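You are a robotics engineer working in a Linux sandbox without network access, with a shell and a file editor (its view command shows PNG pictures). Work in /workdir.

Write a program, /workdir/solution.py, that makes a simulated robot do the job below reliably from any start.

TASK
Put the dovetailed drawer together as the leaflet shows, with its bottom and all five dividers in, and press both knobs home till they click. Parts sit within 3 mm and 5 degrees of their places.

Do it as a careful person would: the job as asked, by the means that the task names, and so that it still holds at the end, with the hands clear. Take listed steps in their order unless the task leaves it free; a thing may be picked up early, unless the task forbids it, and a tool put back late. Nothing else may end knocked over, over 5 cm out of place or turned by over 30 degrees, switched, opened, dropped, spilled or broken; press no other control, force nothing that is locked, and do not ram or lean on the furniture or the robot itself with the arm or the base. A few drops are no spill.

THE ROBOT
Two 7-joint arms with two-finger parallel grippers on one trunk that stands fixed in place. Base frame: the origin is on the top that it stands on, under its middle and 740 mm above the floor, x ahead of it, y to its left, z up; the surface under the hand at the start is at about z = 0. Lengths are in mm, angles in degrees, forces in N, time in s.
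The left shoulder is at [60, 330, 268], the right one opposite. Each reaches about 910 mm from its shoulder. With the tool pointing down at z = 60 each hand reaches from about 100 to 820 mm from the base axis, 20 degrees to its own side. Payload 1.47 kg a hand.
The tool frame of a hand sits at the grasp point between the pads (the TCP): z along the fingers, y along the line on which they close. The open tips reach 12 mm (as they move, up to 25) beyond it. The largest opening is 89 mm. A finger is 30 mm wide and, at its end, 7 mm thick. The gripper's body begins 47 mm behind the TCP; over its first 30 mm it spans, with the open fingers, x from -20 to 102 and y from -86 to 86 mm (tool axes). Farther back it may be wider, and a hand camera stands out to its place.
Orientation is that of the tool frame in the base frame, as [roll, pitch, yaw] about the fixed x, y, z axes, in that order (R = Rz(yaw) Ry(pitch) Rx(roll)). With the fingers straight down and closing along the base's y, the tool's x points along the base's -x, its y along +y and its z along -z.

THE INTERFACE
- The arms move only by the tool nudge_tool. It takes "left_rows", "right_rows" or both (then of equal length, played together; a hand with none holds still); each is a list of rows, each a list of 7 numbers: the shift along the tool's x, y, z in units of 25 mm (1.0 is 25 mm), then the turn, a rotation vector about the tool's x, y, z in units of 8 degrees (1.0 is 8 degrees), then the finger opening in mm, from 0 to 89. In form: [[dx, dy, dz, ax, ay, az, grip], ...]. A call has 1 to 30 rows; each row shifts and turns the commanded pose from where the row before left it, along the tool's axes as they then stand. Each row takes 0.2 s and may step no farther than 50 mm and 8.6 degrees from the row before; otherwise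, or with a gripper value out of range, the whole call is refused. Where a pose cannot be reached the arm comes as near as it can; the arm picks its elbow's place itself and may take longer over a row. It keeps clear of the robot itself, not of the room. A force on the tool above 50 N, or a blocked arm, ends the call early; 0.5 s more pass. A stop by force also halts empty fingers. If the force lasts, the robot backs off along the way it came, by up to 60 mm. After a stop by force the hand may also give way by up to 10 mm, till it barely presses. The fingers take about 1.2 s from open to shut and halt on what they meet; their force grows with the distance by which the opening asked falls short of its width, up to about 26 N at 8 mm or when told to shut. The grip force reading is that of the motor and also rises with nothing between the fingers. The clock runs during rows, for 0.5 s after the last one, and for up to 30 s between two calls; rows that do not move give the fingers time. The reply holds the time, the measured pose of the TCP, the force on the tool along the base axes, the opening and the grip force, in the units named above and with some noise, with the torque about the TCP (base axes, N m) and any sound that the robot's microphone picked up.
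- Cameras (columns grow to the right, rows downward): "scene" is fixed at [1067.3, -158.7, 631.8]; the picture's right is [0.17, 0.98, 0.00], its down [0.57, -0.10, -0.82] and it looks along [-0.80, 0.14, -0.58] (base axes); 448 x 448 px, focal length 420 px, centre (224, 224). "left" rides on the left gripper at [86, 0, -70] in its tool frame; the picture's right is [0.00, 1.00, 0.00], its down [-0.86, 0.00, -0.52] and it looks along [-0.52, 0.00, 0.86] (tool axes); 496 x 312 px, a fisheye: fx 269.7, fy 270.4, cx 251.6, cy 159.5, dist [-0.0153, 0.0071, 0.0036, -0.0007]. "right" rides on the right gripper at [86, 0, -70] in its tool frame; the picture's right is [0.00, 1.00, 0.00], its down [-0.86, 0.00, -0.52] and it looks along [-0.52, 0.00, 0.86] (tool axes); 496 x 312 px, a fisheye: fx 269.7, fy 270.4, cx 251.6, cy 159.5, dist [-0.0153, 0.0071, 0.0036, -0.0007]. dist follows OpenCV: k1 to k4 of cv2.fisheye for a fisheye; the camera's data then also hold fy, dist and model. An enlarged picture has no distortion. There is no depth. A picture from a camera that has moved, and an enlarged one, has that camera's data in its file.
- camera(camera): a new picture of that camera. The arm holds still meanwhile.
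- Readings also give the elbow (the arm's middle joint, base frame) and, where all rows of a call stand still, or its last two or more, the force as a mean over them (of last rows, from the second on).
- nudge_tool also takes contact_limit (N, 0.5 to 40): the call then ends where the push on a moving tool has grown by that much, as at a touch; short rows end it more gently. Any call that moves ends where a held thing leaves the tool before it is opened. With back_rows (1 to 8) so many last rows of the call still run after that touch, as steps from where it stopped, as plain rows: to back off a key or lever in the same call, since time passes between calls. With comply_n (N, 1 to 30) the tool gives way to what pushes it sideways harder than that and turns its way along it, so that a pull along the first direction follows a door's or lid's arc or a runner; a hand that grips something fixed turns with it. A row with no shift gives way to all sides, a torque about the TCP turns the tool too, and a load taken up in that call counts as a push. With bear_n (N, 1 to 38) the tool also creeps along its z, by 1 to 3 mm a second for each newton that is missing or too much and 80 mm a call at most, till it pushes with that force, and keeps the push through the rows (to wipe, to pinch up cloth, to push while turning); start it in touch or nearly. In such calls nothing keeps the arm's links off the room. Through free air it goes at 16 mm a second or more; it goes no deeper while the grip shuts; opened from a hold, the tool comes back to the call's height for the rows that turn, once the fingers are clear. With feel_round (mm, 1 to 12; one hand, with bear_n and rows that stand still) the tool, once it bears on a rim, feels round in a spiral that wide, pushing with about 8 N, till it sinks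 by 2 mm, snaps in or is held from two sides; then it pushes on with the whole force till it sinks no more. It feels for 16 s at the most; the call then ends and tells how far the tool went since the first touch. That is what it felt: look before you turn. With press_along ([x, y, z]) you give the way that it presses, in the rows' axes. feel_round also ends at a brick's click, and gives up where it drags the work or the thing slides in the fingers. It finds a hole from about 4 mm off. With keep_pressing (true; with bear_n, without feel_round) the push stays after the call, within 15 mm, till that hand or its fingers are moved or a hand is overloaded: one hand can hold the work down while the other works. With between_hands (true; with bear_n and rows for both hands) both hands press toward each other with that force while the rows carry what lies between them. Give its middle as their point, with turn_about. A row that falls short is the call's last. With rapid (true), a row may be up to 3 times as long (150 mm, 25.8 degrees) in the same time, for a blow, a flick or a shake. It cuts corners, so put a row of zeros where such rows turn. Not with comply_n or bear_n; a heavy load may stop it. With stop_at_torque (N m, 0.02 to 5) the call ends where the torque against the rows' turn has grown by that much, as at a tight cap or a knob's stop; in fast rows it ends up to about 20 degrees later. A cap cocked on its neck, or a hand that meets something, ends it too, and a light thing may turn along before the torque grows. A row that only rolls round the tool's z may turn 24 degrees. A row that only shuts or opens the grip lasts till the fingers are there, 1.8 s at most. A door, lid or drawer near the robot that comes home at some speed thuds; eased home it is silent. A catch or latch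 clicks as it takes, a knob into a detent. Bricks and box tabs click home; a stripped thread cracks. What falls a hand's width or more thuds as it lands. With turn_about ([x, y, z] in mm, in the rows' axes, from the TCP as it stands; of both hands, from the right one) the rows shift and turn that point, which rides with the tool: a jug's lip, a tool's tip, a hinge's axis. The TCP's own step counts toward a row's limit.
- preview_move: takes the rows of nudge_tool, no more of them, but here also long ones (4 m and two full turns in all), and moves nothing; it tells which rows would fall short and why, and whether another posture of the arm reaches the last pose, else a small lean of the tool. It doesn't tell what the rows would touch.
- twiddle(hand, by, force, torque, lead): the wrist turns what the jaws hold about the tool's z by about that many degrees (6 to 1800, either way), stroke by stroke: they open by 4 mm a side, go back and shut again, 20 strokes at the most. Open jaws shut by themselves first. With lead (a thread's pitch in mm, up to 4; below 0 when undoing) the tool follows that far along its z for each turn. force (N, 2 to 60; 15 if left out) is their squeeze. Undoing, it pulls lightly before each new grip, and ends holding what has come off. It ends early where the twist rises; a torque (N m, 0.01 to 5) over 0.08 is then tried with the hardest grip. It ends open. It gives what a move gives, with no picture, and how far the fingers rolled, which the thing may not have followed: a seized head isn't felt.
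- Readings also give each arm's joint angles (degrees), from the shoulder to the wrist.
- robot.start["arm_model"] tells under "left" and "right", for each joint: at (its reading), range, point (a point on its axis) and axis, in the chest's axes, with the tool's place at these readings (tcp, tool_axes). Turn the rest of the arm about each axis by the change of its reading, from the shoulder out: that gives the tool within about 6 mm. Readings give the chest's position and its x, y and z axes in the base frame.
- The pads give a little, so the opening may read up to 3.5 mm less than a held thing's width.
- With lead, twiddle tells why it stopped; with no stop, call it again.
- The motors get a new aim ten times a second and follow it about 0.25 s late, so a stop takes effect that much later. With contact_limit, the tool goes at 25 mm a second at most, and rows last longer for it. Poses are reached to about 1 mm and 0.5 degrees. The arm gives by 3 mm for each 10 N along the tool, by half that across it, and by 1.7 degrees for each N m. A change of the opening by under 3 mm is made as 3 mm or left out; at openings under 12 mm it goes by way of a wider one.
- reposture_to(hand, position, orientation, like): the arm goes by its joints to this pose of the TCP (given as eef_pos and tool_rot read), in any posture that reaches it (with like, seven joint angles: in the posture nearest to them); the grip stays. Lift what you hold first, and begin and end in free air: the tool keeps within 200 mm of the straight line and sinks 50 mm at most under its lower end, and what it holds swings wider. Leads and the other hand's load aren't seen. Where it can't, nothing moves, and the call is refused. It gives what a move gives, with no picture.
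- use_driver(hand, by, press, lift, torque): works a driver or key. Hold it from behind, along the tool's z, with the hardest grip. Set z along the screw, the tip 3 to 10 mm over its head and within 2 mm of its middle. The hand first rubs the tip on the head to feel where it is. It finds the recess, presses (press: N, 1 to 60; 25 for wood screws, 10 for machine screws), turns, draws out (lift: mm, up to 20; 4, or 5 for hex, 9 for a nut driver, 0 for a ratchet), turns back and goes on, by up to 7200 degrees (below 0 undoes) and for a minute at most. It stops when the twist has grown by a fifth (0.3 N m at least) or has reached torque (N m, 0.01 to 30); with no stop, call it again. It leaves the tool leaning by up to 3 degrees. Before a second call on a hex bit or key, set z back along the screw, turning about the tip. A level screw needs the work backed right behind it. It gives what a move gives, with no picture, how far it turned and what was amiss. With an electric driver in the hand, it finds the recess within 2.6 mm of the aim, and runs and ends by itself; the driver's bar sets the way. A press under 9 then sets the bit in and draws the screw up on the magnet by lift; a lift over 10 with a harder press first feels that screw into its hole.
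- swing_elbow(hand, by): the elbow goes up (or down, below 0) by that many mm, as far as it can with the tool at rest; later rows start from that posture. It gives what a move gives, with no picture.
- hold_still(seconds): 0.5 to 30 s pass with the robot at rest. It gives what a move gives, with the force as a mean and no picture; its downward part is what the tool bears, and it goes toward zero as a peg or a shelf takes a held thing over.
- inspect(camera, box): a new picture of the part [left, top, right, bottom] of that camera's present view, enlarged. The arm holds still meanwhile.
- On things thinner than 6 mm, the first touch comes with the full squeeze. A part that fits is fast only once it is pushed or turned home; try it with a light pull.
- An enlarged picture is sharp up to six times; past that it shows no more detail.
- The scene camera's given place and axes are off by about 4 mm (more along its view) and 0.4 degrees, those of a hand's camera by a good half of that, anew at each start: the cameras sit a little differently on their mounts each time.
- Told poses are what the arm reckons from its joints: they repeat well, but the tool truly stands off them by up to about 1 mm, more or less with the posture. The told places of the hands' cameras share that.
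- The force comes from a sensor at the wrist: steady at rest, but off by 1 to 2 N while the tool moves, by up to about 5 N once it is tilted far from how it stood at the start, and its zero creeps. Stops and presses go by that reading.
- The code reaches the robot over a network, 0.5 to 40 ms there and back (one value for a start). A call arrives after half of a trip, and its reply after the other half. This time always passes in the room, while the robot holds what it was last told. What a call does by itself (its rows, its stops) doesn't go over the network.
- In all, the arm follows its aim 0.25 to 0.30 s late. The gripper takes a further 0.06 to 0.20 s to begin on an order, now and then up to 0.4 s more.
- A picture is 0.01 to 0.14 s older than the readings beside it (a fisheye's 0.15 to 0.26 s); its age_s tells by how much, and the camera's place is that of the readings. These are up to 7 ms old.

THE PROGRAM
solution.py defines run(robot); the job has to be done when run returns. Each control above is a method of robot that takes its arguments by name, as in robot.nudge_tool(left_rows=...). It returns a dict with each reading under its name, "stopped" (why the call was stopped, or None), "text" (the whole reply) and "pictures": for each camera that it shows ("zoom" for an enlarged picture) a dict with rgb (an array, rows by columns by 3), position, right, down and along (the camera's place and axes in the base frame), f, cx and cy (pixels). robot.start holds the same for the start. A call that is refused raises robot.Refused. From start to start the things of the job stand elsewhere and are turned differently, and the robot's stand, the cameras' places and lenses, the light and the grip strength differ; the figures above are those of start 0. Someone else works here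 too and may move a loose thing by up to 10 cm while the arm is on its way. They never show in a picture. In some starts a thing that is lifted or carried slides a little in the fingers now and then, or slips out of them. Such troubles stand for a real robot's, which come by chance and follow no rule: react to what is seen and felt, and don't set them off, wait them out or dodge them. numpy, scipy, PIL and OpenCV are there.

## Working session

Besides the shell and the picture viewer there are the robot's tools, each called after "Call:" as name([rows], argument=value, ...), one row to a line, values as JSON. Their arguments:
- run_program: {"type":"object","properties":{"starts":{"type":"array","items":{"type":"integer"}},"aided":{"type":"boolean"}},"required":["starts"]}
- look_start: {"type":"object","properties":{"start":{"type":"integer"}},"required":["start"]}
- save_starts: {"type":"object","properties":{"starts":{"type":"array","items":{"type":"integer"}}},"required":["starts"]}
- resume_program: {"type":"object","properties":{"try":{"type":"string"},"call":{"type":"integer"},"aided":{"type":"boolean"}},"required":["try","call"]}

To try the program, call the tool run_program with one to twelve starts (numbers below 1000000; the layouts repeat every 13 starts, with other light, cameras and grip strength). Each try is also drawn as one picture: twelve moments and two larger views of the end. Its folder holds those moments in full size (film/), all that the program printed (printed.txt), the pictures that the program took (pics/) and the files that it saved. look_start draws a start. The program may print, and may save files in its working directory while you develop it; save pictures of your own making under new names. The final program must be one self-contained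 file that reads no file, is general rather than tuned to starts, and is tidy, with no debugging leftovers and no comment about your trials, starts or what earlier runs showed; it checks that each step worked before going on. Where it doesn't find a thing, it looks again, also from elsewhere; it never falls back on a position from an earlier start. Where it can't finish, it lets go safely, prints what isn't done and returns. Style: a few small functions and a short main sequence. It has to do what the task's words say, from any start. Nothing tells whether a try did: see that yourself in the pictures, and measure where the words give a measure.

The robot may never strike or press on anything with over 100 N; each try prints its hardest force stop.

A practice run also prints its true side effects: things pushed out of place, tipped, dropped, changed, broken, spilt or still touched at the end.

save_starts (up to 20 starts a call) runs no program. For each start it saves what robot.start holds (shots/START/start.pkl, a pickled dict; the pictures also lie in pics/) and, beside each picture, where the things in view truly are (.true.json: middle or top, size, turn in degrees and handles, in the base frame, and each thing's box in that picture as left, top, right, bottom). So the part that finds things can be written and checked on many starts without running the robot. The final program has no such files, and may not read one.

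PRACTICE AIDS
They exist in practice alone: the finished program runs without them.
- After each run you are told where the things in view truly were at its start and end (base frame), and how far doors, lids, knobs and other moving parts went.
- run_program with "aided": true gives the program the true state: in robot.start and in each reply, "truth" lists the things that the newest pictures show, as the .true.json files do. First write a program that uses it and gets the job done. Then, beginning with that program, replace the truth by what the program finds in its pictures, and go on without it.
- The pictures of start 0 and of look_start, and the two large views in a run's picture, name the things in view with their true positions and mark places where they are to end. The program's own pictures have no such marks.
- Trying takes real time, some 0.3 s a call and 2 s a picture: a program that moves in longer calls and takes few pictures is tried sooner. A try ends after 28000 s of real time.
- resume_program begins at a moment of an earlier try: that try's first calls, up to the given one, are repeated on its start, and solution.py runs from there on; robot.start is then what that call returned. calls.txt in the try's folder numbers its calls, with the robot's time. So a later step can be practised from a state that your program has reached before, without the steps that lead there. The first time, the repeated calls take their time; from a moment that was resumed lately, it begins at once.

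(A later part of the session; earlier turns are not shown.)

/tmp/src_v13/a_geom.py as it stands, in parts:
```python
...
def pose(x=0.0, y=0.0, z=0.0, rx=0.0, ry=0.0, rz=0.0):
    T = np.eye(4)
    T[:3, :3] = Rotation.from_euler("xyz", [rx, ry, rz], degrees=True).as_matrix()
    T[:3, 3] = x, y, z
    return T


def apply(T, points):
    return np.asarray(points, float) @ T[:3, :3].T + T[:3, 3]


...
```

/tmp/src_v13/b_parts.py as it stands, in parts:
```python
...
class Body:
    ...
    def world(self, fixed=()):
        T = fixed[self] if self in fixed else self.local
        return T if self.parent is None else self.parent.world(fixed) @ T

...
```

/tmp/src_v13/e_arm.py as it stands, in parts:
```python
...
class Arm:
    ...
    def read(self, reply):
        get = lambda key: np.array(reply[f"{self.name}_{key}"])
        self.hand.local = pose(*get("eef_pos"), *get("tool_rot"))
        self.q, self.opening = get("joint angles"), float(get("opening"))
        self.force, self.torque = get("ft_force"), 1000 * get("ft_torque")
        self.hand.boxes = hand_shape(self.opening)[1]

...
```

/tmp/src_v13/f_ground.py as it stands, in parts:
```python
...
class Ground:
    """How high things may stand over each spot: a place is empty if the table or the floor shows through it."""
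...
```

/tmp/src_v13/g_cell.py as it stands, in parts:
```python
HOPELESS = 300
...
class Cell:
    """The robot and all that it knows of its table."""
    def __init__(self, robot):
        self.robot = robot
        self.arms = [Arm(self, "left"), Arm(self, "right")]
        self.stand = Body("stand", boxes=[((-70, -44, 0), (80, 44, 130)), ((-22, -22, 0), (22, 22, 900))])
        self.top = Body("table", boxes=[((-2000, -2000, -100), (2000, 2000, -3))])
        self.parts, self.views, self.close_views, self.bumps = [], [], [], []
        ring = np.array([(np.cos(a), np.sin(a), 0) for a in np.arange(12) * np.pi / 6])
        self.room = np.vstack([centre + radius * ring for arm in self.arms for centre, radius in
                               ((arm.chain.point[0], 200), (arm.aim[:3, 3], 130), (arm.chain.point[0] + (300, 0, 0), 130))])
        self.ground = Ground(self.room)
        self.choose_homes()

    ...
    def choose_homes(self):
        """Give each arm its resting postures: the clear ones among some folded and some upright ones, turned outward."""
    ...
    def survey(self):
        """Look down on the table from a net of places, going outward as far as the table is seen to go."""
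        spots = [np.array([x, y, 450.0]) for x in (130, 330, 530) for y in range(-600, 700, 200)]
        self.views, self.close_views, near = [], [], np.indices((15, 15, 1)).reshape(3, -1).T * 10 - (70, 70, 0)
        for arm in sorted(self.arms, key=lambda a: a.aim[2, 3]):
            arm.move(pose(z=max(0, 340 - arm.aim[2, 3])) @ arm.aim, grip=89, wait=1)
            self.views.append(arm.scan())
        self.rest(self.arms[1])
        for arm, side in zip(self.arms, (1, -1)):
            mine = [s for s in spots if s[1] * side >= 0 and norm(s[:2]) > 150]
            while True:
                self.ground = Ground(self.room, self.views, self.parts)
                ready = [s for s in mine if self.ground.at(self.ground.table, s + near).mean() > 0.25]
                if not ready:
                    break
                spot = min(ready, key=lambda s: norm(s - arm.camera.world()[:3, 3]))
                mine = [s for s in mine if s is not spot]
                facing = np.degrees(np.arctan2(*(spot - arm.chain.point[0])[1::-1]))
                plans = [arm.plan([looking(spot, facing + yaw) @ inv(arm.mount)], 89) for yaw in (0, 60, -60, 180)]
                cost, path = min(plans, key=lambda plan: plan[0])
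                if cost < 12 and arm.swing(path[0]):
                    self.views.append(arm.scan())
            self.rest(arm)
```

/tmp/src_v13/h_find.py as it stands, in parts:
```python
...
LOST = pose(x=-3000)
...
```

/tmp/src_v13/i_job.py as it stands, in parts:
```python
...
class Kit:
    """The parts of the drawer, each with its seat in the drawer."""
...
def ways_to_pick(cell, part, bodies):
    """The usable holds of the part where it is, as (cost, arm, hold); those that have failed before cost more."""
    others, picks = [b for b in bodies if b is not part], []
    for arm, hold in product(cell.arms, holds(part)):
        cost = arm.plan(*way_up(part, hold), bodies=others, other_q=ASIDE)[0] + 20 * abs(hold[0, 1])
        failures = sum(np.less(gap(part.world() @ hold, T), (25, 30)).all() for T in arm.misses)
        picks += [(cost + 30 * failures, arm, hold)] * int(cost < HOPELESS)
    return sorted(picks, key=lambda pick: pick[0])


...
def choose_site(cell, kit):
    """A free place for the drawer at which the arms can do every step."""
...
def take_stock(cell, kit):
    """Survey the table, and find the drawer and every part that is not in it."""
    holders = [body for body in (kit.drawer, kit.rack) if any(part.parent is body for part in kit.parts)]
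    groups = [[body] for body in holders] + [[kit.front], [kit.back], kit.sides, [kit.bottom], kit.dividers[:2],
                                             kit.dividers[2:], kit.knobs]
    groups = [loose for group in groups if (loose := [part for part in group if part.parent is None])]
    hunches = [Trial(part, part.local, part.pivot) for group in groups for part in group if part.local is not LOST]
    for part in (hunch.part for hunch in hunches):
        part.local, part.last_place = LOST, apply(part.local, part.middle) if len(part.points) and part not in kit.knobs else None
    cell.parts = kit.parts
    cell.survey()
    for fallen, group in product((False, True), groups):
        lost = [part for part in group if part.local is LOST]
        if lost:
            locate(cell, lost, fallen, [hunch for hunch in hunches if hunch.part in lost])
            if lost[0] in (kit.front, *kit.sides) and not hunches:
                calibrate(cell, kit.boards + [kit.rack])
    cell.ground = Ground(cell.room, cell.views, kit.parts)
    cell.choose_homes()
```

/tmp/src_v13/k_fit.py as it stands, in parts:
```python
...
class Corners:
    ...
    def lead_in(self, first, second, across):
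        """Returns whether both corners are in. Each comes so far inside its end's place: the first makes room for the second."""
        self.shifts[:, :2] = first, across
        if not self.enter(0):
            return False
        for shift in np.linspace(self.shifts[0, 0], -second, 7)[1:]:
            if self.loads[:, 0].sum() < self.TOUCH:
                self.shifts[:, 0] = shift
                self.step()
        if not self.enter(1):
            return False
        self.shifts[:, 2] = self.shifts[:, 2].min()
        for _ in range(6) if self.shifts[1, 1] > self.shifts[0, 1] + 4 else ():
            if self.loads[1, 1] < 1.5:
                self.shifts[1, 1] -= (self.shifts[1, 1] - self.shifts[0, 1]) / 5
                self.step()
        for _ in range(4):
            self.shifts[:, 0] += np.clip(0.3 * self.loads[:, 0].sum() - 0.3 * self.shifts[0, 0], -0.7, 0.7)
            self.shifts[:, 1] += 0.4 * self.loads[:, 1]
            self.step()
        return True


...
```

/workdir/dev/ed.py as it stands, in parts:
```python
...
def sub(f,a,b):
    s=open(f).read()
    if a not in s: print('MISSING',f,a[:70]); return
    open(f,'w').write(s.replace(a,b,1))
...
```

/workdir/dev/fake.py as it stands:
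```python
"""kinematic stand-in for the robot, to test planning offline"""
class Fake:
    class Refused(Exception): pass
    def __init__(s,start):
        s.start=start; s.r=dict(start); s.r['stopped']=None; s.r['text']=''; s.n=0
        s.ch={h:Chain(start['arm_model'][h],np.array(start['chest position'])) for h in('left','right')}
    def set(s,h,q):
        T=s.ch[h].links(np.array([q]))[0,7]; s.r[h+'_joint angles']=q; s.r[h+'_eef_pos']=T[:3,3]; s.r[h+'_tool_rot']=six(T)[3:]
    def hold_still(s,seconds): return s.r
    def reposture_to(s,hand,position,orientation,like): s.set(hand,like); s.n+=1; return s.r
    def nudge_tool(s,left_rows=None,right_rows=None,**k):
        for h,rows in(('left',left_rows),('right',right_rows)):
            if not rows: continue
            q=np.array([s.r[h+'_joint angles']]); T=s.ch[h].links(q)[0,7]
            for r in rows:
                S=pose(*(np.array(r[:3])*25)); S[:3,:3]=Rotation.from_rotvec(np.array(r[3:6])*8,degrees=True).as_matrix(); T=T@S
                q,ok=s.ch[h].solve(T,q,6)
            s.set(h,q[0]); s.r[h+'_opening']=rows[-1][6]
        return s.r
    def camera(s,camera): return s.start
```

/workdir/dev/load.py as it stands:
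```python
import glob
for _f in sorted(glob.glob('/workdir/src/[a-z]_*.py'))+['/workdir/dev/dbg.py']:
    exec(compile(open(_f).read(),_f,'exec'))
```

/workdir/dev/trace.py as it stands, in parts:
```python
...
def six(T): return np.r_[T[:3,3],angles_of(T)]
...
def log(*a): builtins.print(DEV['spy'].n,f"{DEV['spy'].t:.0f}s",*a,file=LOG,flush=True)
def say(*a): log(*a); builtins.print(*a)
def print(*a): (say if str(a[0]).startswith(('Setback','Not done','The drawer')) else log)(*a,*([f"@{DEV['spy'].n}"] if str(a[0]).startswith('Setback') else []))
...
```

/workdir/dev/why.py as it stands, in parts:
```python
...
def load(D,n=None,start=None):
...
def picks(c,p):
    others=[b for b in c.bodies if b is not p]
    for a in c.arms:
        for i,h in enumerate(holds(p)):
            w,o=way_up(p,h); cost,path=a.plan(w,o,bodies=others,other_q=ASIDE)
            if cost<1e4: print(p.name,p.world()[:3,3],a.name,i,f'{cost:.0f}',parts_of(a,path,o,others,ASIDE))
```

```bash
cd /workdir; grep -a -n ">> \|Setback" runs/046_start154/log.txt | awk -F: '$2+0>1050 && $2+0<1200' | cut -c1-120; awk '$1>=1150 && $1<=1184' runs/046_start154/log.txt | grep -av "^[0-9]* [0-9]*s        " | cut -c1-330; echo; awk '$1>=1090 && $1<=1103' runs/046_start148/log.txt | grep -av "^[0-9]* [0-9]*s        " | cut -c1-400; echo;  awk '$1>=1208 && $1<=1221' runs/046_start149/log.txt | grep -av "^[0-9]* [0-9]*s        " | cut -c1-400
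```

```text
1841:1113 1540s >> set_knob knob
1842:1113 1540s >> relay knob
1843:1113 1540s >> pick left knob
1871:1136 1602s >> put_down left
1903:1155 1640s >> pick right knob
1957:1180 1695s Setback: the knob has slipped out of the right hand. @1180
1958:1180 1695s >> stand_clear
1963:1183 1700s >> take_stock
1150 1636s    nudge l n26 lim3 pos [ 379.9 -240.5   33.4] rot [-179.9  -24.8   30.3] F [-0.8 -0.3  0.8] M [0.02, -0.09, 0.0] o 24.4 q [ 70  53  -3  72 -26  62 112] stopped in row 19 (left hand): the force on the tool changed by as much as was asked; the commanded pose now lies on the row's line, as far along as the tool got  ["s
1151 1637s    nudge l n1 limNone pos [ 379.9 -240.5   33.3] rot [-179.9  -24.8   30.3] F [-1.  -0.2  0.3] M [0.02, -0.08, -0.01] o 36.0 q [ 70  53  -3  72 -26  62 112]   
1152 1639s    nudge l n6 limNone pos [ 331.4 -267.4  150.9] rot [-179.9  -24.8   30.3] F [-0.5 -0.4 -0.1] M [0.05, -0.04, 0.03] o 36.0 q [ 75  48  -2  62 -24  78 110]   
1155 1640s FIT#164 2 views; knob: moved [-1.4  0.4 -0.2  0.   0.  -0. ];
1155 1640s FIT#165 2 views; knob: moved [-3.1  0.3 -0.3  0.   0.   0.1];
1155 1640s << put_down left 
1155 1640s << relay knob 
1155 1640s >> pick right knob
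1156 1659s    nudge r n1 limNone pos [ 302.7 -418.2  505. ] rot [-179.9   -3.1  -20.1] F [ 0.5 -0.1 -0.3] M [0.05, 0.09, -0.01] o 36.8 q [-21 -33   0 100   0 110   0]   
1156 1659s ROUTE left 0 4 [ 75.  48.  -2.  62. -23.  78. 110.] [-70. -33.   0. 100.   0. 110.   0.] 0.4s
1157 1662s    repos l n0 limNone pos [488.4 101.6 522.8] rot [177.8 -19.3  21.2] F [-0.6 -0.4  0. ] M [0.06, -0.07, 0.02] o 36.0 q [ 44   0  -8  72 -15  95  54]   
1158 1664s    repos l n0 limNone pos [435.8 403.7 539. ] rot [-177.8  -12.3   31.2] F [-0.6 -0.1 -0.1] M [0.01, -0.06, 0.0] o 36.0 q [ -1 -15  -4  82  -9 102  24]   
1159 1667s    repos l n0 limNone pos [148.1 572.4 505. ] rot [-179.8   -3.1   69.9] F [-0.4  0.   0.2] M [0.0, -0.04, 0.01] o 36.0 q [-69 -33   0 100   0 110   0]   
1160 1669s    repos r n0 limNone pos [ 382.3 -349.   399.1] rot [-178.1   -1.1  -60.3] F [ 0.4 -0.1 -0.1] M [0.04, 0.07, -0.01] o 36.8 q [-20 -31  11 117   6  91  50]   
1161 1671s    repos r n0 limNone pos [ 404.7 -281.7  277. ] rot [-179.2    1.2 -103.5] F [ 0.5  0.  -0.2] M [0.05, 0.08, 0.0] o 36.8 q [-18 -28  21 134  11  72 101]   
1162 1673s    repos r n0 limNone pos [ 374.3 -243.2  156.8] rot [-180.    -0.2 -149.8] F [ 0.2  0.  -0.4] M [0.03, 0.06, 0.0] o 36.8 q [-17 -26  32 151  17  53 152]   
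1165 1674s FIT#166 2 views; knob: moved [ 1.7 -0.2  0.1 -0.   0.   0. ];
1165 1674s FIT#167 2 views; knob: moved [ 1.7 -0.2  0.1 -0.   0.  -0. ];
1166 1678s    nudge r n19 lim9 pos [ 375.7 -242.8   64.1] rot [ 179.9   -0.2 -149.7] F [ 0.3  0.  -0.1] M [0.04, 0.06, 0.0] o 36.8 q [-20 -10  38 157  12  32 156]   
1169 1679s FIT#168 2 views; knob: moved [ 0.1 -0.3  0.1 -0.  -0.  -0.1];
1169 1679s FIT#169 2 views; knob: moved [ 0.1 -0.3  0.1 -0.   0.  -0.1];
1170 1680s    nudge r n1 limNone pos [ 375.8 -242.7   57.8] rot [ 179.9   -0.2 -149.6] F [ 0.4 -0.1 -0.3] M [0.06, 0.06, 0.01] o 36.8 q [-21  -9  38 157  11  30 157]   
1171 1683s    nudge r n11 lim5 pos [ 376.2 -242.3   28. ] rot [ 179.9   -0.2 -149.7] F [ 0.5  0.1 -0.3] M [0.01, 0.09, 0.0] o 36.8 q [-23  -1  39 158   1  23 164]   
1172 1684s    nudge r n1 limNone pos [ 376.  -242.2   28. ] rot [ 179.9   -0.2 -149.7] F [ 0.5  0.  -0.2] M [0.04, 0.1, 0.0] o 36.8 q [-23  -1  39 158   1  23 164]   
1173 1685s    nudge r n1 limNone pos [ 375.5 -243.    28.4] rot [ 179.9   -0.1 -149.7] F [ 0.5 -0.1 -0.2] M [0.05, 0.09, 0.01] o 36.8 q [-23  -1  39 158   2  23 164]   
1174 1686s    nudge r n1 limNone pos [ 375.5 -243.    28.3] rot [ 179.9   -0.2 -149.7] F [ 0.5 -0.1 -0.2] M [0.03, 0.09, 0.01] o 24.4 q [-23  -1  39 158   2  23 164]   
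1175 1688s    nudge r n5 limNone pos [ 375.8 -242.7   53. ] rot [ 179.9   -0.1 -149.7] F [ 0.5 -0.1 -0.3] M [0.04, 0.08, 0.01] o 24.4 q [-21  -8  38 158  10  29 158]   
1176 1689s    nudge r n4 limNone pos [ 375.8 -242.7  158.1] rot [-180.    -0.1 -149.6] F [0.4 0.3 0.2] M [-0.01, 0.06, 0.01] o 24.4 q [-17 -26  32 151  17  53 152]   
1176 1689s << pick right knob 
1177 1691s    repos r n0 limNone pos [ 369.  -171.8  159.4] rot [180.   15.3 -90. ] F [ 0.4  0.2 -0.3] M [0.0, 0.1, 0.02] o 24.4 q [ 25 -22  -5 153  18  45  98]   
1179 1692s FIT#170 1 views; drawer: moved [-0.5  0.2 -0.2 -0.  -0.  -0.5]; left side: moved [ 0.   0.   0.   0.  -0.   0.1]; right side: moved [ 0.  0.  0.  0. -0.  0.]; knob: moved [ 0.7  0.1  0.8  0.  -2.5 -0.1];
1179 1692s FIT#171 1 views; drawer: moved [-1.2  5.1 -0.3 -0.  -0.  -0.8]; left side: moved [ 0.  0.  0.  0. -0. -0.]; right side: moved [ 0.  0.  0.  0. -0. -0.]; knob: moved [ 0.7  0.1  0.8  0.  -2.5 -0.1];
1180 1695s    nudge r n22 lim7 pos [ 369.3 -171.9  140.1] rot [180.   15.3 -90. ] F [ 0.4  0.2 -0.1] M [0.02, 0.07, 0.02] o 0.0 q [ 25 -20  -5 154  19  42  97] stopped in row 5 (right hand): the held thing left the tool; the commanded pose is now the measured one {'heard': 'thud'} ['heard: thud', 'stopped in row 5 (right hand): 
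1180 1695s Setback: the knob has slipped out of the right hand. @1180
1180 1695s >> stand_clear
1181 1697s    nudge r n7 limNone pos [ 369.5 -198.   237.1] rot [-179.9   15.3  -90. ] F [0.5 0.1 0.1] M [0.02, 0.08, 0.02] o 0.0 q [ 21 -31  -6 146  14  61 100]  {'heard': 'thud, thud'} ['heard: thud, thud']
1182 1699s    repos r n0 limNone pos [ 385.9 -317.4  377.2] rot [-172.     4.2  -52. ] F [ 0.3  0.2 -0.3] M [0.01, 0.05, 0.01] o 0.0 q [  0 -32  -3 123   7  86  50]   
1183 1700s    repos r n0 limNone pos [ 303.2 -418.2  505. ] rot [-179.8   -3.   -20.1] F [ 0.2  0.2 -0.4] M [0.01, 0.04, 0.0] o 0.0 q [-20 -33   0 100   0 110   0]   
1183 1700s << stand_clear 
1183 1700s >> take_stock
1184 1702s    nudge l n2 limNone pos [148.2 572.4 504.9] rot [-179.8   -3.1   69.9] F [-0.6 -0.2  0.1] M [0.02, -0.07, 0.01] o 88.8 q [-69 -33   0 100   0 110   0]   

1090 1471s    repos r n0 limNone pos [ 194.9 -465.8 1026.6] rot [  2.9 -71.8  92.8] F [2.5 0.5 3.5] M [0.51, -0.09, -0.36] o 16.8 q [-100  -35   17   56   -2   50   10]   
1091 1473s    repos r n0 limNone pos [ -39.8 -356.8 1127.8] rot [  0.  -50.1  14.9] F [3.3 1.  3.9] M [0.2, -0.75, 0.01] o 16.8 q [-161  -21    0   36   -5   35    2]   
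1091 1473s ROUTE left 0 4 [  81.  -56.  -31.  168.  -54.   35. -138.] [ -4.  51.  72. 129. -88.  14.  28.] 0.4s
1092 1476s    repos l n0 limNone pos [407.2  50.2 238.5] rot [-169.6   43.5 -160.1] F [-0.1  0.5  0.9] M [-0.05, 0.03, -0.06] o 36.7 q [ 26 -20  23 146 -51  36 -76]   
1093 1477s    repos l n0 limNone pos [ 453.1 -253.9  481.9] rot [-117.1   -3.7 -133. ] F [0.  0.3 0.2] M [-0.01, -0.01, -0.07] o 36.7 q [  3  20  65  90 -67  29 -30]   
1094 1480s    repos l n0 limNone pos [ 180.5 -211.4  130.3] rot [-180.   -42.1 -102.7] F [-0.4  0.5  0.2] M [-0.06, -0.03, 0.02] o 36.7 q [ -4  51  72 128 -87  14  28]   
1097 1481s FIT#137 2 views; knob: moved [0.1 0.8 0.9 0.  0.  0. ];
1097 1481s FIT#138 2 views; knob: moved [0.1 0.8 0.9 0.  0.  0. ];
1098 1487s    nudge l n20 lim9 pos [ 164.9 -271.8   57.5] rot [-180.   -42.1 -102.7] F [-0.2  0.6  0.5] M [-0.03, -0.01, -0.01] o 36.7 q [  14   62   61  113 -103   15   39]   
1101 1488s FIT#139 2 views; knob: moved [ 0.   0.5  0.8 -0.   0.  -0.1];
1101 1488s FIT#140 2 views; knob: moved [ 0.   0.5  0.8 -0.   0.  -0.1];
1102 1489s    nudge l n1 limNone pos [ 165.3 -273.1   56.6] rot [-179.9  -42.  -102.7] F [-0.4  0.5  0.3] M [-0.04, -0.04, 0.03] o 36.7 q [  15   62   60  113 -103   15   39]   ["left hand out of reach, approached as far as the arm can: row 1 (row 1: the arm would meet the robot's body; short by 4.0 mm and 0.0 degrees)"]
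1103 1490s    nudge l n10 lim5 pos [ 165.4 -273.2   56.8] rot [-179.9  -42.1 -102.7] F [-0.4  0.3  0.5] M [0.0, -0.04, 0.02] o 36.7 q [  15   62   60  113 -103   15   39]   ["left hand out of reach, approached as far as the arm can: row 2 (row 2: the arm would meet the robot's body; short by 3.0 mm and 0.0 degrees)"]
1103 1490s Setback: the fingers meet something on their way to the knob. @1103
1103 1490s >> stand_clear

1208 1700s    nudge r n7 limNone pos [430.8 107.2 134.9] rot [179.7 -66.1  18.1] F [0.4 0.4 0.3] M [-0.05, 0.11, 0.01] o 21.6 q [  57   16    4  130 -119   45  147]   
1211 1701s FIT#168 2 views; knob: moved [ 1.1 -0.6 -0.2 -0.   0.   4.2];
1211 1701s FIT#169 2 views; knob: moved [ 5.2 -0.4  0.4 -0.  -0.   5.8];
1211 1701s << put_down right 
1211 1701s << relay knob 
1211 1701s >> pick left knob
1212 1717s    nudge l n1 limNone pos [148.6 573.4 505.3] rot [179.9  -3.   70.1] F [-0.3 -0.1  0.5] M [-0.01, -0.06, -0.01] o 36.8 q [-69 -33   0 100   0 110   0]   
1212 1717s ROUTE right 0 4 [  57.   16.    4.  130. -118.   45.  147.] [-20. -33.   0. 100.   0. 110.   0.] 0.3s
1213 1720s    repos r n0 limNone pos [502.3 -11.4 359.7] rot [-171.1  -56.6  -25.1] F [0.4 0.6 0.5] M [-0.05, 0.09, 0.0] o 21.6 q [ 51  -5   1 117 -64  59 104]   
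1214 1722s    repos r n0 limNone pos [ 479.6 -350.   465.7] rot [163.9 -34.4 -26.1] F [0.  0.2 0.4] M [-0.01, -0.03, 0.07] o 21.6 q [ 14 -24   1 112 -35  78  49]   
1215 1723s    repos r n0 limNone pos [ 302.8 -418.1  505.1] rot [-179.9   -3.3  -19.9] F [0.4 0.7 0.2] M [-0.07, 0.04, 0.02] o 21.6 q [-20 -33   0 100   0 110   0]   
1215 1723s ROUTE left 0 3 [-69. -33.  -0. 100.  -0. 110.   0.] [  7.  19.  13. 105.  -5.  57.  46.] 0.5s
1216 1726s    repos l n0 limNone pos [528.3 363.3 497.8] rot [-175.2  -18.4   17.3] F [-0.7  0.5  0.4] M [-0.11, -0.1, -0.04] o 36.8 q [-27 -10  24  87  -5  85  15]   
1217 1727s    repos l n0 limNone pos [579.9 156.2 158. ] rot [-179.8   -0.1   23.4] F [-0.6 -0.3  0.7] M [0.01, -0.1, 0.01] o 36.8 q [  6  19  14 105  -6  57  46]   
1220 1728s FIT#170 2 views; knob: moved [-1.4 -0.7 -0.   0.   0.  -0.1];
1220 1728s FIT#171 2 views; knob: moved [-1.4 -0.7 -0.1  0.   0.  -0.1];
1221 1731s    nudge l n19 lim9 pos [581.8 155.6 122.9] rot [179.9  -1.1  23.7] F [-2.2 -0.4  2.8] M [0.12, -0.4, 0.04] o 36.8 q [  7  22  13 108  -7  51  47] stopped in row 10 (left hand): the force on the tool changed by as much as was asked; the commanded pose now lies on the row's line, as far along as the tool got  ["stopped in row 10 (left hand): the force on the tool changed by as much as wa
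1221 1731s Setback: the hand meets something on its way to the knob. @1221
1221 1731s >> stand_clear
```

View /workdir/runs/046_start154/film.png

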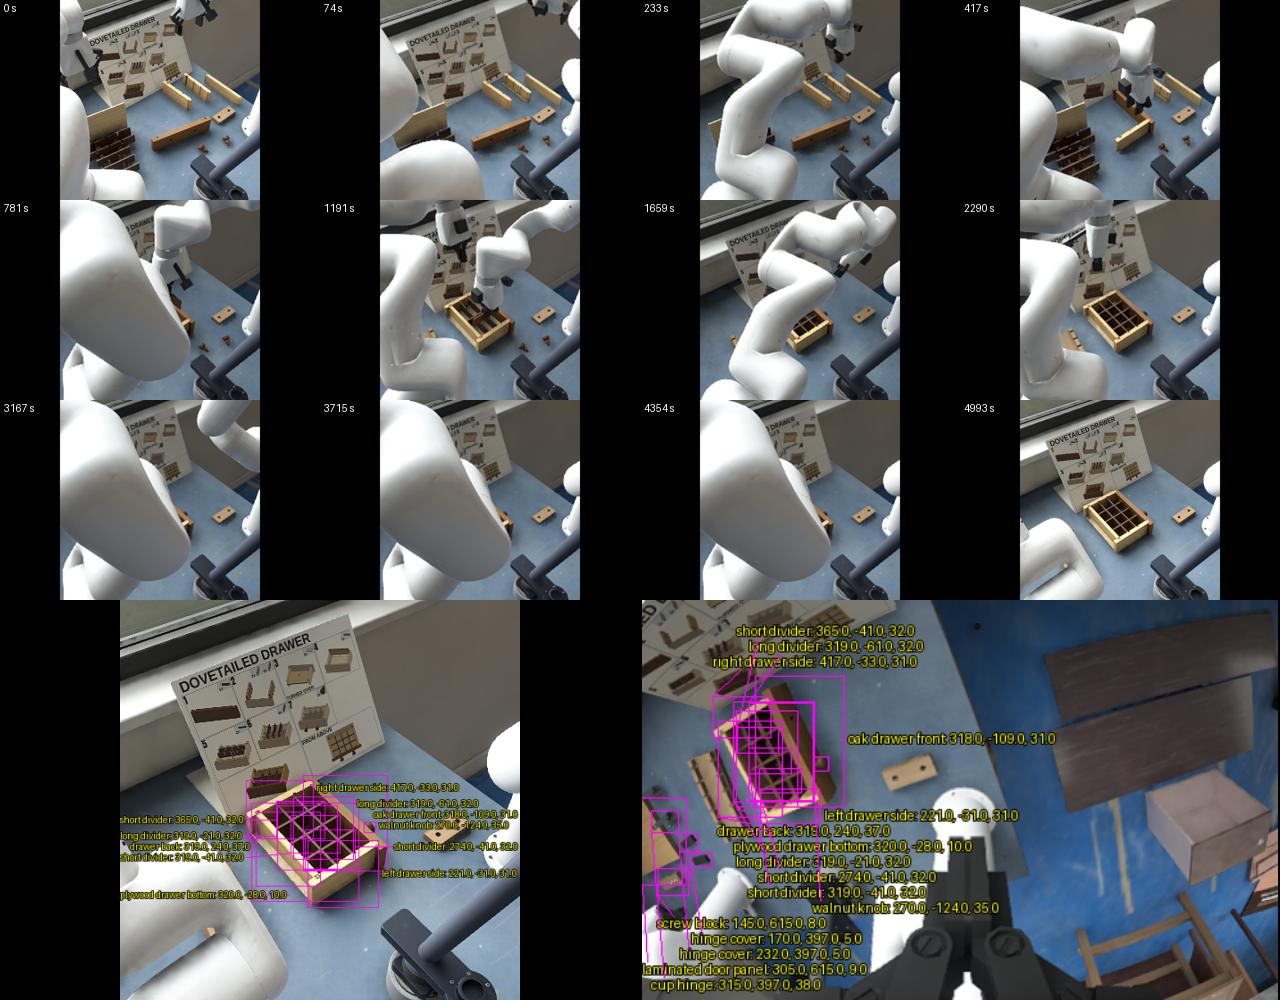

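```bash
cd /workdir; cat > /tmp/r1.py <<'EOF'
exec(open('/workdir/dev/why.py').read())
import re
for D in sorted(glob.glob('/workdir/runs/04[026]_start*')):
    L=open(D+'/log.txt',errors='ignore').read().split('\n'); out=[]
    for i,l in enumerate(L):
        if '>> relay' in l:
            n=int(l.split()[0])
            for m in L[i+1:i+90]:
                if 'Setback' in m: break
                if 'lim3 ' in m:
                    T=pose(*map(float,re.search(r'pos \[(.*?)\]',m)[1].split()),*map(float,re.search(r'rot \[(.*?)\]',m)[1].split())); p=apply(T,(0,0,22))
                    g=max([g for g in glob.glob(D+'/ground_*.pkl') if int(g.split('_')[-1][:-4])<=n],key=lambda g:int(g.split('_')[-1][:-4]))
                    G=pickle.load(open(g,'rb')); w=G['walls'][int((p[0]+300)/10),int((p[1]+800)/10)]
                    out.append(f'@{n} {p[:2].round()} w{w:.0f}'); break
    if out: print(D[-12:],int(D.split('start')[1])%13,*out)
EOF
python3 /tmp/r1.py; ls runs/046_start149/state* | tail -4; awk '$1>=1222' runs/046_start149/log.txt | grep -a ">> \|lim3 \|lim5 " | cut -c1-110
```

```text
040_start107 3 @1470 [460. 210.] w310
040_start108 4 @143 [220. 151.] w511 @172 [ 428. -195.] w345
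040_start109 5 @1317 [ 127. -122.] w421
040_start110 6 @140 [ 420. -249.] w336 @1165 [ 139. -101.] w430
040_start111 7 @1821 [497. 112.] w273
040_start112 8 @1282 [ 197. -109.] w470 @1376 [174. -72.] w488
040_start114 10 @1288 [540. 170.] w280
040_start115 11 @1020 [132.  45.] w580
040_start116 12 @1031 [ 500. -350.] w152
040_start117 0 @115 [332. 124.] w354
040_start118 1 @273 [140. -71.] w391 @1470 [ 172. -125.] w412
042_start132 2 @125 [460. 118.] w300 @1126 [500. 111.] w264
042_start133 3 @1079 [461. 209.] w310
042_start134 4 @126 [ 428. -196.] w327 @153 [220. 151.] w571
042_start136 6 @135 [541. 209.] w230 @1473 [563. 191.] w210
042_start137 7 @1246 [  95. -113.] w344
042_start138 8 @1037 [ 140. -101.] w404 @1143 [ 134. -112.] w397
042_start140 10 @301 [ 149. -115.] w389
042_start141 11 @1742 [132.  45.] w511
042_start142 12 @1055 [ 500. -351.] w149
042_start143 0 @113 [332. 125.] w354
046_start144 1 @133 [140. -71.] w345 @1124 [ 380. -289.] w334
046_start145 2 @131 [460. 117.] w300 @1168 [459. 111.] w309
046_start146 3 @1270 [461. 209.] w310
046_start147 4 @126 [221. 151.] w571 @158 [ 428. -196.] w323
046_start148 5 @1220 [407.  79.] w420
046_start149 6 @137 [540. 209.] w230 @1178 [562. 150.] w210 @1324 [380.  76.] w400
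046_start150 7 @1160 [417. 153.] w360
046_start151 8 @1066 [ 237. -151.] w420 @1170 [304. -71.] w505
046_start153 10 @1069 [460. 169.] w360
046_start154 11 @1113 [ 388. -236.] w311
runs/046_start149/state_570.pkl
runs/046_start149/state_673.pkl
runs/046_start149/state_780.pkl
runs/046_start149/state_892.pkl
1224 1737s >> take_stock
1324 1943s >> set_knob knob
1324 1943s >> relay knob
1324 1943s >> pick left knob
1336 1982s    nudge l n10 lim5 pos [574.4 155.7  28.5] rot [-179.8   -0.2 -156.6] F [-0.2 -0.2  0.8] M [0.0, -
1342 1988s >> put_down left
1347 2002s    nudge l n25 lim3 pos [380.   76.4  28.4] rot [179.9   0.2 -91. ] F [-0.5  0.   1. ] M [0.03, -0.
1352 2006s >> pick left knob
1365 2041s    nudge l n10 lim5 pos [380.7  83.3  26.7] rot [-179.9   -0.2   88.9] F [-0.3  0.   0.6] M [-0.02,
1412 2108s >> finish
1412 2108s >> stand_clear
```

```bash
cd /workdir; cat > /tmp/e3.py <<'EOF'
exec(open('dev/ed.py').read())
sub('src/i_job.py','''        picks += [(cost + 30 * failures, arm, hold)] * int(cost < HOPELESS)
''','''        if cost < HOPELESS:
            picks.append((cost + 30 * failures, arm, hold))
''')
sub('src/k_fit.py','''self.shifts[0, 1] + 4 else ():
''','''self.shifts[0, 1] + 4 else ():  # lift a side that has slid down
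''')
sub('src/g_cell.py','''self.bumps = [], [], [], []
''','''self.bumps = [], [], [], []
        self.net_shift = 0  # moves the survey's places, to look from elsewhere for what was not found
''')
sub('src/g_cell.py','np.array([x, y, 450.0])','np.array([x, y + self.net_shift, 450.0])')
sub('src/i_job.py','''    cell.ground = Ground(cell.room, cell.views, kit.parts)
    cell.choose_homes()
''','''    cell.net_shift = 100 - cell.net_shift if any(part.local is LOST for group in groups for part in group) else 0
    cell.ground = Ground(cell.room, cell.views, kit.parts)
    cell.choose_homes()
''')
EOF
python3 /tmp/e3.py; cat > dev/net.py <<'EOF'
def _run(robot):
    cell,kit=Cell(robot),Kit(); cell.net_shift=100
    take_stock(cell,kit); say(len(cell.views),cell.net_shift,[(p.name,apply(p.world(),p.middle).round()) for p in kit.boards+[kit.rack]+kit.knobs])
    say(six(choose_site(cell,kit)))
EOF
python3 build.py trace net
```

```text
(no output)
```

Call:
run_program(starts=[137], aided=true)

```text
start 137: the program ran to its end; ended at 331 s after 165 calls; force stops 0; side effects: none; picture: runs/047_start137/film.png
truly, at the start (base frame, mm): oak drawer front middle [150.0, -67.0, 31.0], turned -82.0 degrees; left drawer side middle [297.0, -222.0, 31.0], turned -88.0 degrees; right drawer side middle [317.0, -267.0, 31.0], turned -94.0 degrees; drawer back middle [322.0, -318.0, 25.0], turned -7.0 degrees; plywood drawer bottom middle [340.0, 219.0, 84.0], turned -95.0 degrees; long divider middle [271.0, 225.0, 32.0], turned -95.0 degrees; long divider middle [307.0, 222.0, 32.0], turned -95.0 degrees; short divider middle [164.0, 235.0, 32.0], turned -95.0 degrees; short divider middle [200.0, 231.0, 32.0], turned -95.0 degrees; short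 divider middle [236.0, 228.0, 32.0], turned -95.0 degrees; walnut knob middle [37.0, -220.0, 10.0], turned -127.0 degrees; walnut knob middle [270.0, -172.0, 10.0], turned -58.0 degrees; dovetailed drawer leaflet middle [557.0, -163.0, 133.0], turned -91.0 degrees; cup hinge middle [395.0, 397.0, 38.0], turned -99.0 degrees; divider rack middle [254.0, 227.0, 13.0], turned -95.0 degrees; cup hinge middle [315.0, 397.0, 38.0], turned -78.0 degrees
truly, at the end (base frame, mm): oak drawer front middle [150.0, -67.0, 31.0], turned -82.0 degrees; left drawer side middle [297.0, -222.0, 31.0], turned -88.0 degrees; right drawer side middle [317.0, -267.0, 31.0], turned -94.0 degrees; drawer back middle [322.0, -318.0, 25.0], turned -7.0 degrees; plywood drawer bottom middle [340.0, 219.0, 84.0], turned -95.0 degrees; long divider middle [271.0, 225.0, 32.0], turned -95.0 degrees; long divider middle [307.0, 222.0, 32.0], turned -95.0 degrees; short divider middle [164.0, 235.0, 32.0], turned -95.0 degrees; short divider middle [200.0, 231.0, 32.0], turned -95.0 degrees; short divider middle [236.0, 228.0, 32.0], turned -95.0 degrees; walnut knob middle [37.0, -220.0, 10.0], turned -127.0 degrees; walnut knob middle [270.0, -172.0, 10.0], turned -58.0 degrees; knob block middle [185.0, -270.0, 8.0], turned -90.0 degrees
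truly, parts that move: way bar (green end pushed in: it drives in; red: o slides from -5 (shut) to 5 (open) mm: 5 at the start, 5 to 5 on the way, 5 at the end
15 0 [('front', array([149., -67.,  31.])), ('left side', array([ 297., -222.,   31.])), ('right side', array([ 317., -267.,   31.])), ('back', array([ 322., -318.,   25.])), ('rack', array([-3000.,     0.,    13.])), ('knob', array([ 273., -162.,   13.])), ('knob', array([  36., -209.,   13.]))]
[320. -24.   0.   0.  -0.   0.]
calls 165 t 330.8
```

```bash
cd /workdir; grep -a "LOCATE\|Setback\|take_stock" runs/047_start137/log.txt | cut -c1-260; echo; grep -a "LOCATE\|Setback\|take_stock" runs/042_start137/log.txt | cut -c1-260; echo; grep -a "LOCATE rack" runs/04[026]_*/log.txt | cut -c1-200 | awk '{print}' | sed 's/\[[0-9.e, -]*\] \[.r/[r/' | cut -c6-130 | head -60
```

```text
0 0s >> take_stock
87 155s LOCATE front [149.  -66.6  31. ] [0.0, -0.0, -82.07629401586667] ['f 0.98 201', 'f 0.98 202', 'f 0.66 97']
94 173s LOCATE back [ 322.1 -317.6   25. ] [0.0, -0.0, -7.375474659987518] ['b 0.81 183', 'b 0.82 187', 'b 0.80 177']
102 201s LOCATE left side [ 297.  -219.9   31. ] [0.0, -0.0, 1.7007054653704747] ['l 0.80 171', 'l 0.80 173', 'l 0.55 32', 'r 0.75 94', 'r 0.51 29']
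108 206s LOCATE right side [ 317.3 -265.4   31. ] [0.0, -0.0, -4.14995135969964] ['r 0.92 151', 'r 0.92 151', 'r 0.44 -4']
114 242s LOCATE knob [ 273.4 -161.7   12.9] [-7.341454652322028e-16, 15.499999999999996, -95.28210930416309] ['k 0.91 105', 'k 0.90 104', 'k 0.30 -29']
121 254s LOCATE knob [ 197.4 -232.4   12.9] [-2.1542719089155e-15, 15.499999999999996, 163.28186736645065] ['k 0.46 2', 'k 0.46 2', 'k 0.22 -44', 'k 0.32 -30', 'k 0.42 -7', 'k 0.34 -24', 'k 0.23 -52', 'k 0.46 1', 'k 0.46 2', 'k 0.27 -39', 'k 0.40 -11', 'k 0.16
131 278s LOCATE knob [159.2 557.8  12.9] [-4.497576739130037e-16, 15.499999999999993, -162.6787233221054] ['k 0.38 -17', 'k 0.38 -15', 'k 0.18 -61']
141 294s LOCATE knob [ 103.3 -360.    12.9] [3.463309397827092e-16, 15.5, -123.76756983203431] ['k 0.39 -13', 'k 0.38 -14', 'k 0.29 -36']
151 309s LOCATE knob [132.7 674.5  12.9] [-8.473464566328294e-16, 15.499999999999993, 12.604075288770895] ['k 0.37 -18', 'k 0.38 -17', 'k 0.23 -47']
165 331s LOCATE knob [  35.8 -208.8   12.9] [2.648704616597997e-15, 15.49999999999999, -89.21462678837236] ['k 0.97 121', 'k 0.97 121', 'k 0.31 -30']
165 331s << take_stock 

0 0s >> take_stock
93 170s LOCATE front [149.4 -67.6  31. ] [0.0, -0.0, -82.15296292605008] ['f 0.98 202', 'f 0.98 201', 'f 0.67 102']
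102 195s LOCATE back [ 321.9 -318.    25. ] [0.0, -0.0, 172.5576701729727] ['b 0.76 156', 'b 0.76 157', 'b 0.76 155']
110 220s LOCATE left side [ 298.8 -221.4   31. ] [0.0, -0.0, 1.7394184242599666] ['l 0.77 157', 'l 0.77 157', 'l 0.57 37', 'r 0.75 97', 'r 0.49 22']
116 226s LOCATE right side [ 318.7 -266.9   31. ] [0.0, -0.0, -4.091639650226112] ['r 0.90 143', 'r 0.89 141', 'r 0.40 -26']
122 261s LOCATE knob [ 270.5 -159.6   12.9] [1.1315982667359829e-15, 15.499999999999993, -94.8792310991172] ['k 0.93 113', 'k 0.92 110', 'k 0.28 -35']
132 284s LOCATE knob [130.2 675.1  12.9] [1.5901910656947536e-16, 15.499999999999993, -36.779957784995126] ['k 0.41 -9', 'k 0.42 -7', 'k 0.14 -62', 'k 0.20 -56', 'k 0.21 -54', 'k 0.25 -45', 'k 0.21 -53', 'k 0.43 -5', 'k 0.28 -39', 'k 0.21 -53', 'k 0.24 -49', '
137 291s LOCATE knob [134.6 559.4  12.9] [1.1948210364464683e-15, 15.499999999999996, -18.154183360685042] ['k 0.39 -13', 'k 0.39 -14', 'k 0.20 -46']
146 305s LOCATE knob [ 197.4 -232.5   12.9] [-5.399081429293779e-15, 15.499999999999993, 163.64198055731052] ['k 0.48 7', 'k 0.47 4', 'k 0.15 -56', 'k 0.35 -23', 'k 0.38 -16', 'k 0.33 -27', 'k 0.25 -46', 'k 0.48 6', 'k 0.47 5', 'k 0.26 -38', 'k 0.39 -14', 'k 0
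154 332s LOCATE knob [  38.7 -495.9   12.9] [-3.718226848040061e-15, 15.499999999999993, -159.91904398862332] ['k 0.27 -42', 'k 0.27 -42', 'k 0.05 -85']
164 346s LOCATE knob [ 149.5 -168.2   12.9] [-5.142252011099063e-16, 15.5, 54.838350540663534] ['k 0.43 -2', 'k 0.00 -50', 'k 0.11 -60', 'k 0.15 -48', 'k 0.27 -26', 'k 0.32 -22', 'k 0.00 -24', 'k 0.00 -45', 'k 0.41 -4', 'k 0.00 -18', 'k 0.00 -14', 'k 0.00 -13'
167 365s LOCATE knob [  37.  -209.2   12.9] [-6.119593826153789e-15, 15.499999999999996, -90.57849498998233] ['k 0.75 135', 'k 0.74 132', 'k 0.37 -35']
167 365s << take_stock 
327 564s Setback: the bottom is not to be seen. @327
331 574s >> take_stock
405 700s LOCATE drawer [320.6 -21.1  31.5] [-0.004856959570587653, -1.0435235576578978e-05, 0.05155269251270603] ['d 0.88 374', 'd 0.87 371', 'd 0.16 -325']
415 736s LOCATE rack [252.6 228.1  13. ] [0.0, -0.0, -94.94368565978985] ['r 0.84 355', 'r 0.84 354', 'r 0.41 -5']
423 756s LOCATE back [ 322.3 -318.1   25. ] [0.0, -0.0, 172.6020473610686] ['b 0.78 165', 'b 0.77 163', 'b 0.77 162']
429 792s LOCATE knob [ 270.5 -159.6   12.9] [-2.503052020120547e-15, 15.499999999999993, -94.90671719137598] ['k 0.92 111', 'k 0.91 109', 'k 0.30 -31']
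438 809s LOCATE knob [  37.7 -208.9   12.9] [-3.4754852759597645e-15, 15.499999999999993, -89.606453944342] ['k 0.92 107', 'k 0.92 107', 'k 0.28 -33']
438 809s << take_stock 

040_start107/log.txt:69 117s LOCATE rack [266.5 230.5] 0.87 ['r 0.87 426', 'r 0.87 431', 'r 0.87 431']
040_start107/log.txt:346 585s LOCATE rack [265.7 230.5] 0.84 ['r 0.84 399', 'r 0.83 397', 'r 0.83 395', 'r 0.83 395']
040_start107/log.txt:542 921s LOCATE rack [265.8 230.4] 0.83 ['r 0.83 398', 'r 0.83 390', 'r 0.83 393', 'r 0.83 393']
040_start108/log.txt:85 146s LOCATE rack [391.5 201.4] 0.76 ['r 0.76 292', 'r 0.76 292', 'r 0.76 292']
040_start109/log.txt:99 169s LOCATE rack [310.8 144.3] 0.84 ['r 0.84 361', 'r 0.84 358', 'r 0.84 358']
040_start109/log.txt:253 470s LOCATE rack [310.9 142.7] 0.85 ['r 0.85 367', 'r 0.85 365', 'r 0.85 361', 'r 0.85 361']
040_start110/log.txt:96 158s LOCATE rack [347.9 171.6] 0.85 ['r 0.85 357', 'r 0.85 357', 'r 0.85 357']
040_start111/log.txt:86 140s LOCATE rack [251.8 227.9] 0.85 ['r 0.85 363', 'r 0.84 355', 'r 0.84 355']
040_start111/log.txt:428 797s LOCATE rack [252.5 228.3] 0.85 ['r 0.85 373', 'r 0.85 373', 'r 0.85 373']
040_start111/log.txt:636 1151s LOCATE rack [252.4 228.4] 0.86 ['r 0.86 380', 'r 0.86 379', 'r 0.86 379', 'r 0.86 379']
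040_start112/log.txt:69 111s LOCATE rack [ 79.9 128.4] 0.9 ['r 0.90 412', 'r 0.90 416', 'r 0.90 416']
040_start113/log.txt:78 130s LOCATE rack [337.  196.7] 0.79 ['r 0.79 291', 'r 0.80 296', 'r 0.80 296']
040_start114/log.txt:93 156s LOCATE rack [274.2 163.4] 0.85 ['r 0.85 362', 'r 0.85 363', 'r 0.85 363']
040_start114/log.txt:559 842s LOCATE rack [274.9 163. ] 0.89 ['r 0.89 339', 'r 0.89 338', 'r 0.89 337', 'r 0.89 337']
040_start115/log.txt:85 142s LOCATE rack [288.3 173. ] 0.87 ['r 0.87 370', 'r 0.87 371', 'r 0.87 371']
040_start116/log.txt:84 140s LOCATE rack [283.4 233.7] 0.8 ['r 0.80 346', 'r 0.80 345', 'r 0.80 345']
040_start117/log.txt:68 112s LOCATE rack [154.1  87.6] 0.9 ['r 0.90 368', 'r 0.23 -182', 'r 0.90 373', 'r 0.90 373']
040_start117/log.txt:879 1192s LOCATE rack [152.7  89.3] 1.0 ['r 1.00 52', 'r 0.98 50', 'r 0.98 50']
040_start117/log.txt:1037 1484s LOCATE rack [208.9 -43. ] 1.0 ['r 1.00 45', 'r 1.00 45', 'r 1.00 45']
040_start117/log.txt:1195 1750s LOCATE rack [208.9 -42.7] 1.0 ['r 1.00 42', 'r 0.97 40', 'r 1.00 42', 'r 1.00 42']
040_start117/log.txt:1353 2038s LOCATE rack [209.2 -42.9] 1.0 ['r 1.00 43', 'r 1.00 42', 'r 1.00 43', 'r 1.00 43']
040_start117/log.txt:1508 2330s LOCATE rack [208.7 -43.3] 1.0 ['r 1.00 41', 'r 1.00 41', 'r 1.00 41', 'r 1.00 41']
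040_start117/log.txt:1667 2624s LOCATE rack [209.  -42.7] 1.0 ['r 1.00 45', 'r 1.00 45', 'r 1.00 45', 'r 1.00 45']
040_start118/log.txt:90 145s LOCATE rack [320.8 157. ] 0.83 ['r 0.83 345', 'r 0.83 345', 'r 0.83 345']
040_start118/log.txt:233 449s LOCATE rack [320.2 159. ] 0.83 ['r 0.83 352', 'r 0.83 347', 'r 0.82 343', 'r 0.82 343']
040_start118/log.txt:760 1207s LOCATE rack [320.5 159.2] 0.91 ['r 0.91 354', 'r 0.91 347', 'r 0.91 350', 'r 0.91 350']
042_start132/log.txt:73 137s LOCATE rack [320.6 214.8  13. ] [r 0.84 384', 'r 0.84 386', 'r 0.26 -61']
042_start133/log.txt:72 135s LOCATE rack [267.7 227.5  13. ] [r 0.82 365', 'r 0.82 366', 'r 0.26 -73']
042_start134/log.txt:78 141s LOCATE rack [386.5 200.5  13. ] [r 0.88 349', 'r 0.88 352', 'r 0.92 24']
042_start135/log.txt:95 178s LOCATE rack [306.5 143.4  13. ] [r 0.85 362', 'r 0.84 356', 'r 0.51 9']
042_start136/log.txt:91 164s LOCATE rack [347.3 170.9  13. ] [r 0.83 345', 'r 0.83 350', 'r 0.41 -5']
042_start137/log.txt:415 736s LOCATE rack [252.6 228.1  13. ] [r 0.84 355', 'r 0.84 354', 'r 0.41 -5']
042_start138/log.txt:64 113s LOCATE rack [ 79.2 129.7  13. ] [r 0.92 430', 'r 0.92 433', 'r 0.86 29']
042_start139/log.txt:78 143s LOCATE rack [338.8 196.3  13. ] [r 0.81 313', 'r 0.81 310', 'r 0.46 1']
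042_start139/log.txt:536 841s LOCATE rack [339.6 198.6  13. ] [r 0.95 381', 'r 0.95 381', 'r 0.50 15']
042_start140/log.txt:99 181s LOCATE rack [276.3 163.8  13. ] [r 0.89 373', 'r 0.89 375', 'r 0.50 6']
042_start140/log.txt:254 530s LOCATE rack [274.9 163.8  13. ] [r 0.88 378', 'r 0.88 378', 'r 0.56 11']
042_start141/log.txt:88 163s LOCATE rack [290.7 171.7  13. ] [r 0.87 377', 'r 0.87 372', 'r 0.43 -3']
042_start141/log.txt:218 472s LOCATE rack [292.9 173.9  13. ] [r 0.85 363', 'r 0.86 364', 'r 0.46 2']
042_start142/log.txt:79 140s LOCATE rack [285.1 230.8  13. ] [r 0.81 370', 'r 0.81 369', 'r 0.37 -32']
042_start143/log.txt:66 118s LOCATE rack [153.1  90.7  13. ] [r 0.91 415', 'r 0.91 410', 'r 0.93 33']
046_start144/log.txt:92 171s LOCATE rack [321.  161.9  13. ] [r 0.83 348', 'r 0.82 342', 'r 0.42 -4']
046_start145/log.txt:79 145s LOCATE rack [321.2 215.9  13. ] [r 0.80 308', 'r 0.79 305', 'r 0.43 -4']
046_start146/log.txt:79 141s LOCATE rack [266.2 231.   13. ] [r 0.83 374', 'r 0.83 372', 'r 0.34 -43']
046_start146/log.txt:225 452s LOCATE rack [265.6 231.1  13. ] [r 0.83 391', 'r 0.83 390', 'r 0.39 -22']
046_start147/log.txt:78 140s LOCATE rack [390.7 202.6  13. ] [r 0.90 371', 'r 0.90 370', 'r 0.84 18']
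046_start148/log.txt:107 197s LOCATE rack [308.3 140.7  13. ] [r 0.82 339', 'r 0.82 340', 'r 0.60 21']
046_start149/log.txt:92 160s LOCATE rack [350.1 174.2  13. ] [r 0.84 350', 'r 0.83 344', 'r 0.48 4']
046_start150/log.txt:84 151s LOCATE rack [259.8 224.1  13. ] [r 0.88 380', 'r 0.88 380', 'r 0.56 15']
046_start151/log.txt:64 117s LOCATE rack [ 78.5 130.9  13. ] [r 0.92 433', 'r 0.92 439', 'r 0.77 23']
046_start152/log.txt:83 147s LOCATE rack [344.4 197.7  13. ] [r 0.88 344', 'r 0.88 344', 'r 0.45 0']
046_start153/log.txt:106 187s LOCATE rack [276.2 164.5  13. ] [r 0.85 355', 'r 0.84 347', 'r 0.53 10']
046_start154/log.txt:83 160s LOCATE rack [294.4 175.2  13. ] [r 0.86 378', 'r 0.87 384', 'r 0.54 13']
046_start155/log.txt:74 137s LOCATE rack [285.6 236.1  13. ] [r 0.85 348', 'r 0.84 344', 'r 0.46 1']
```

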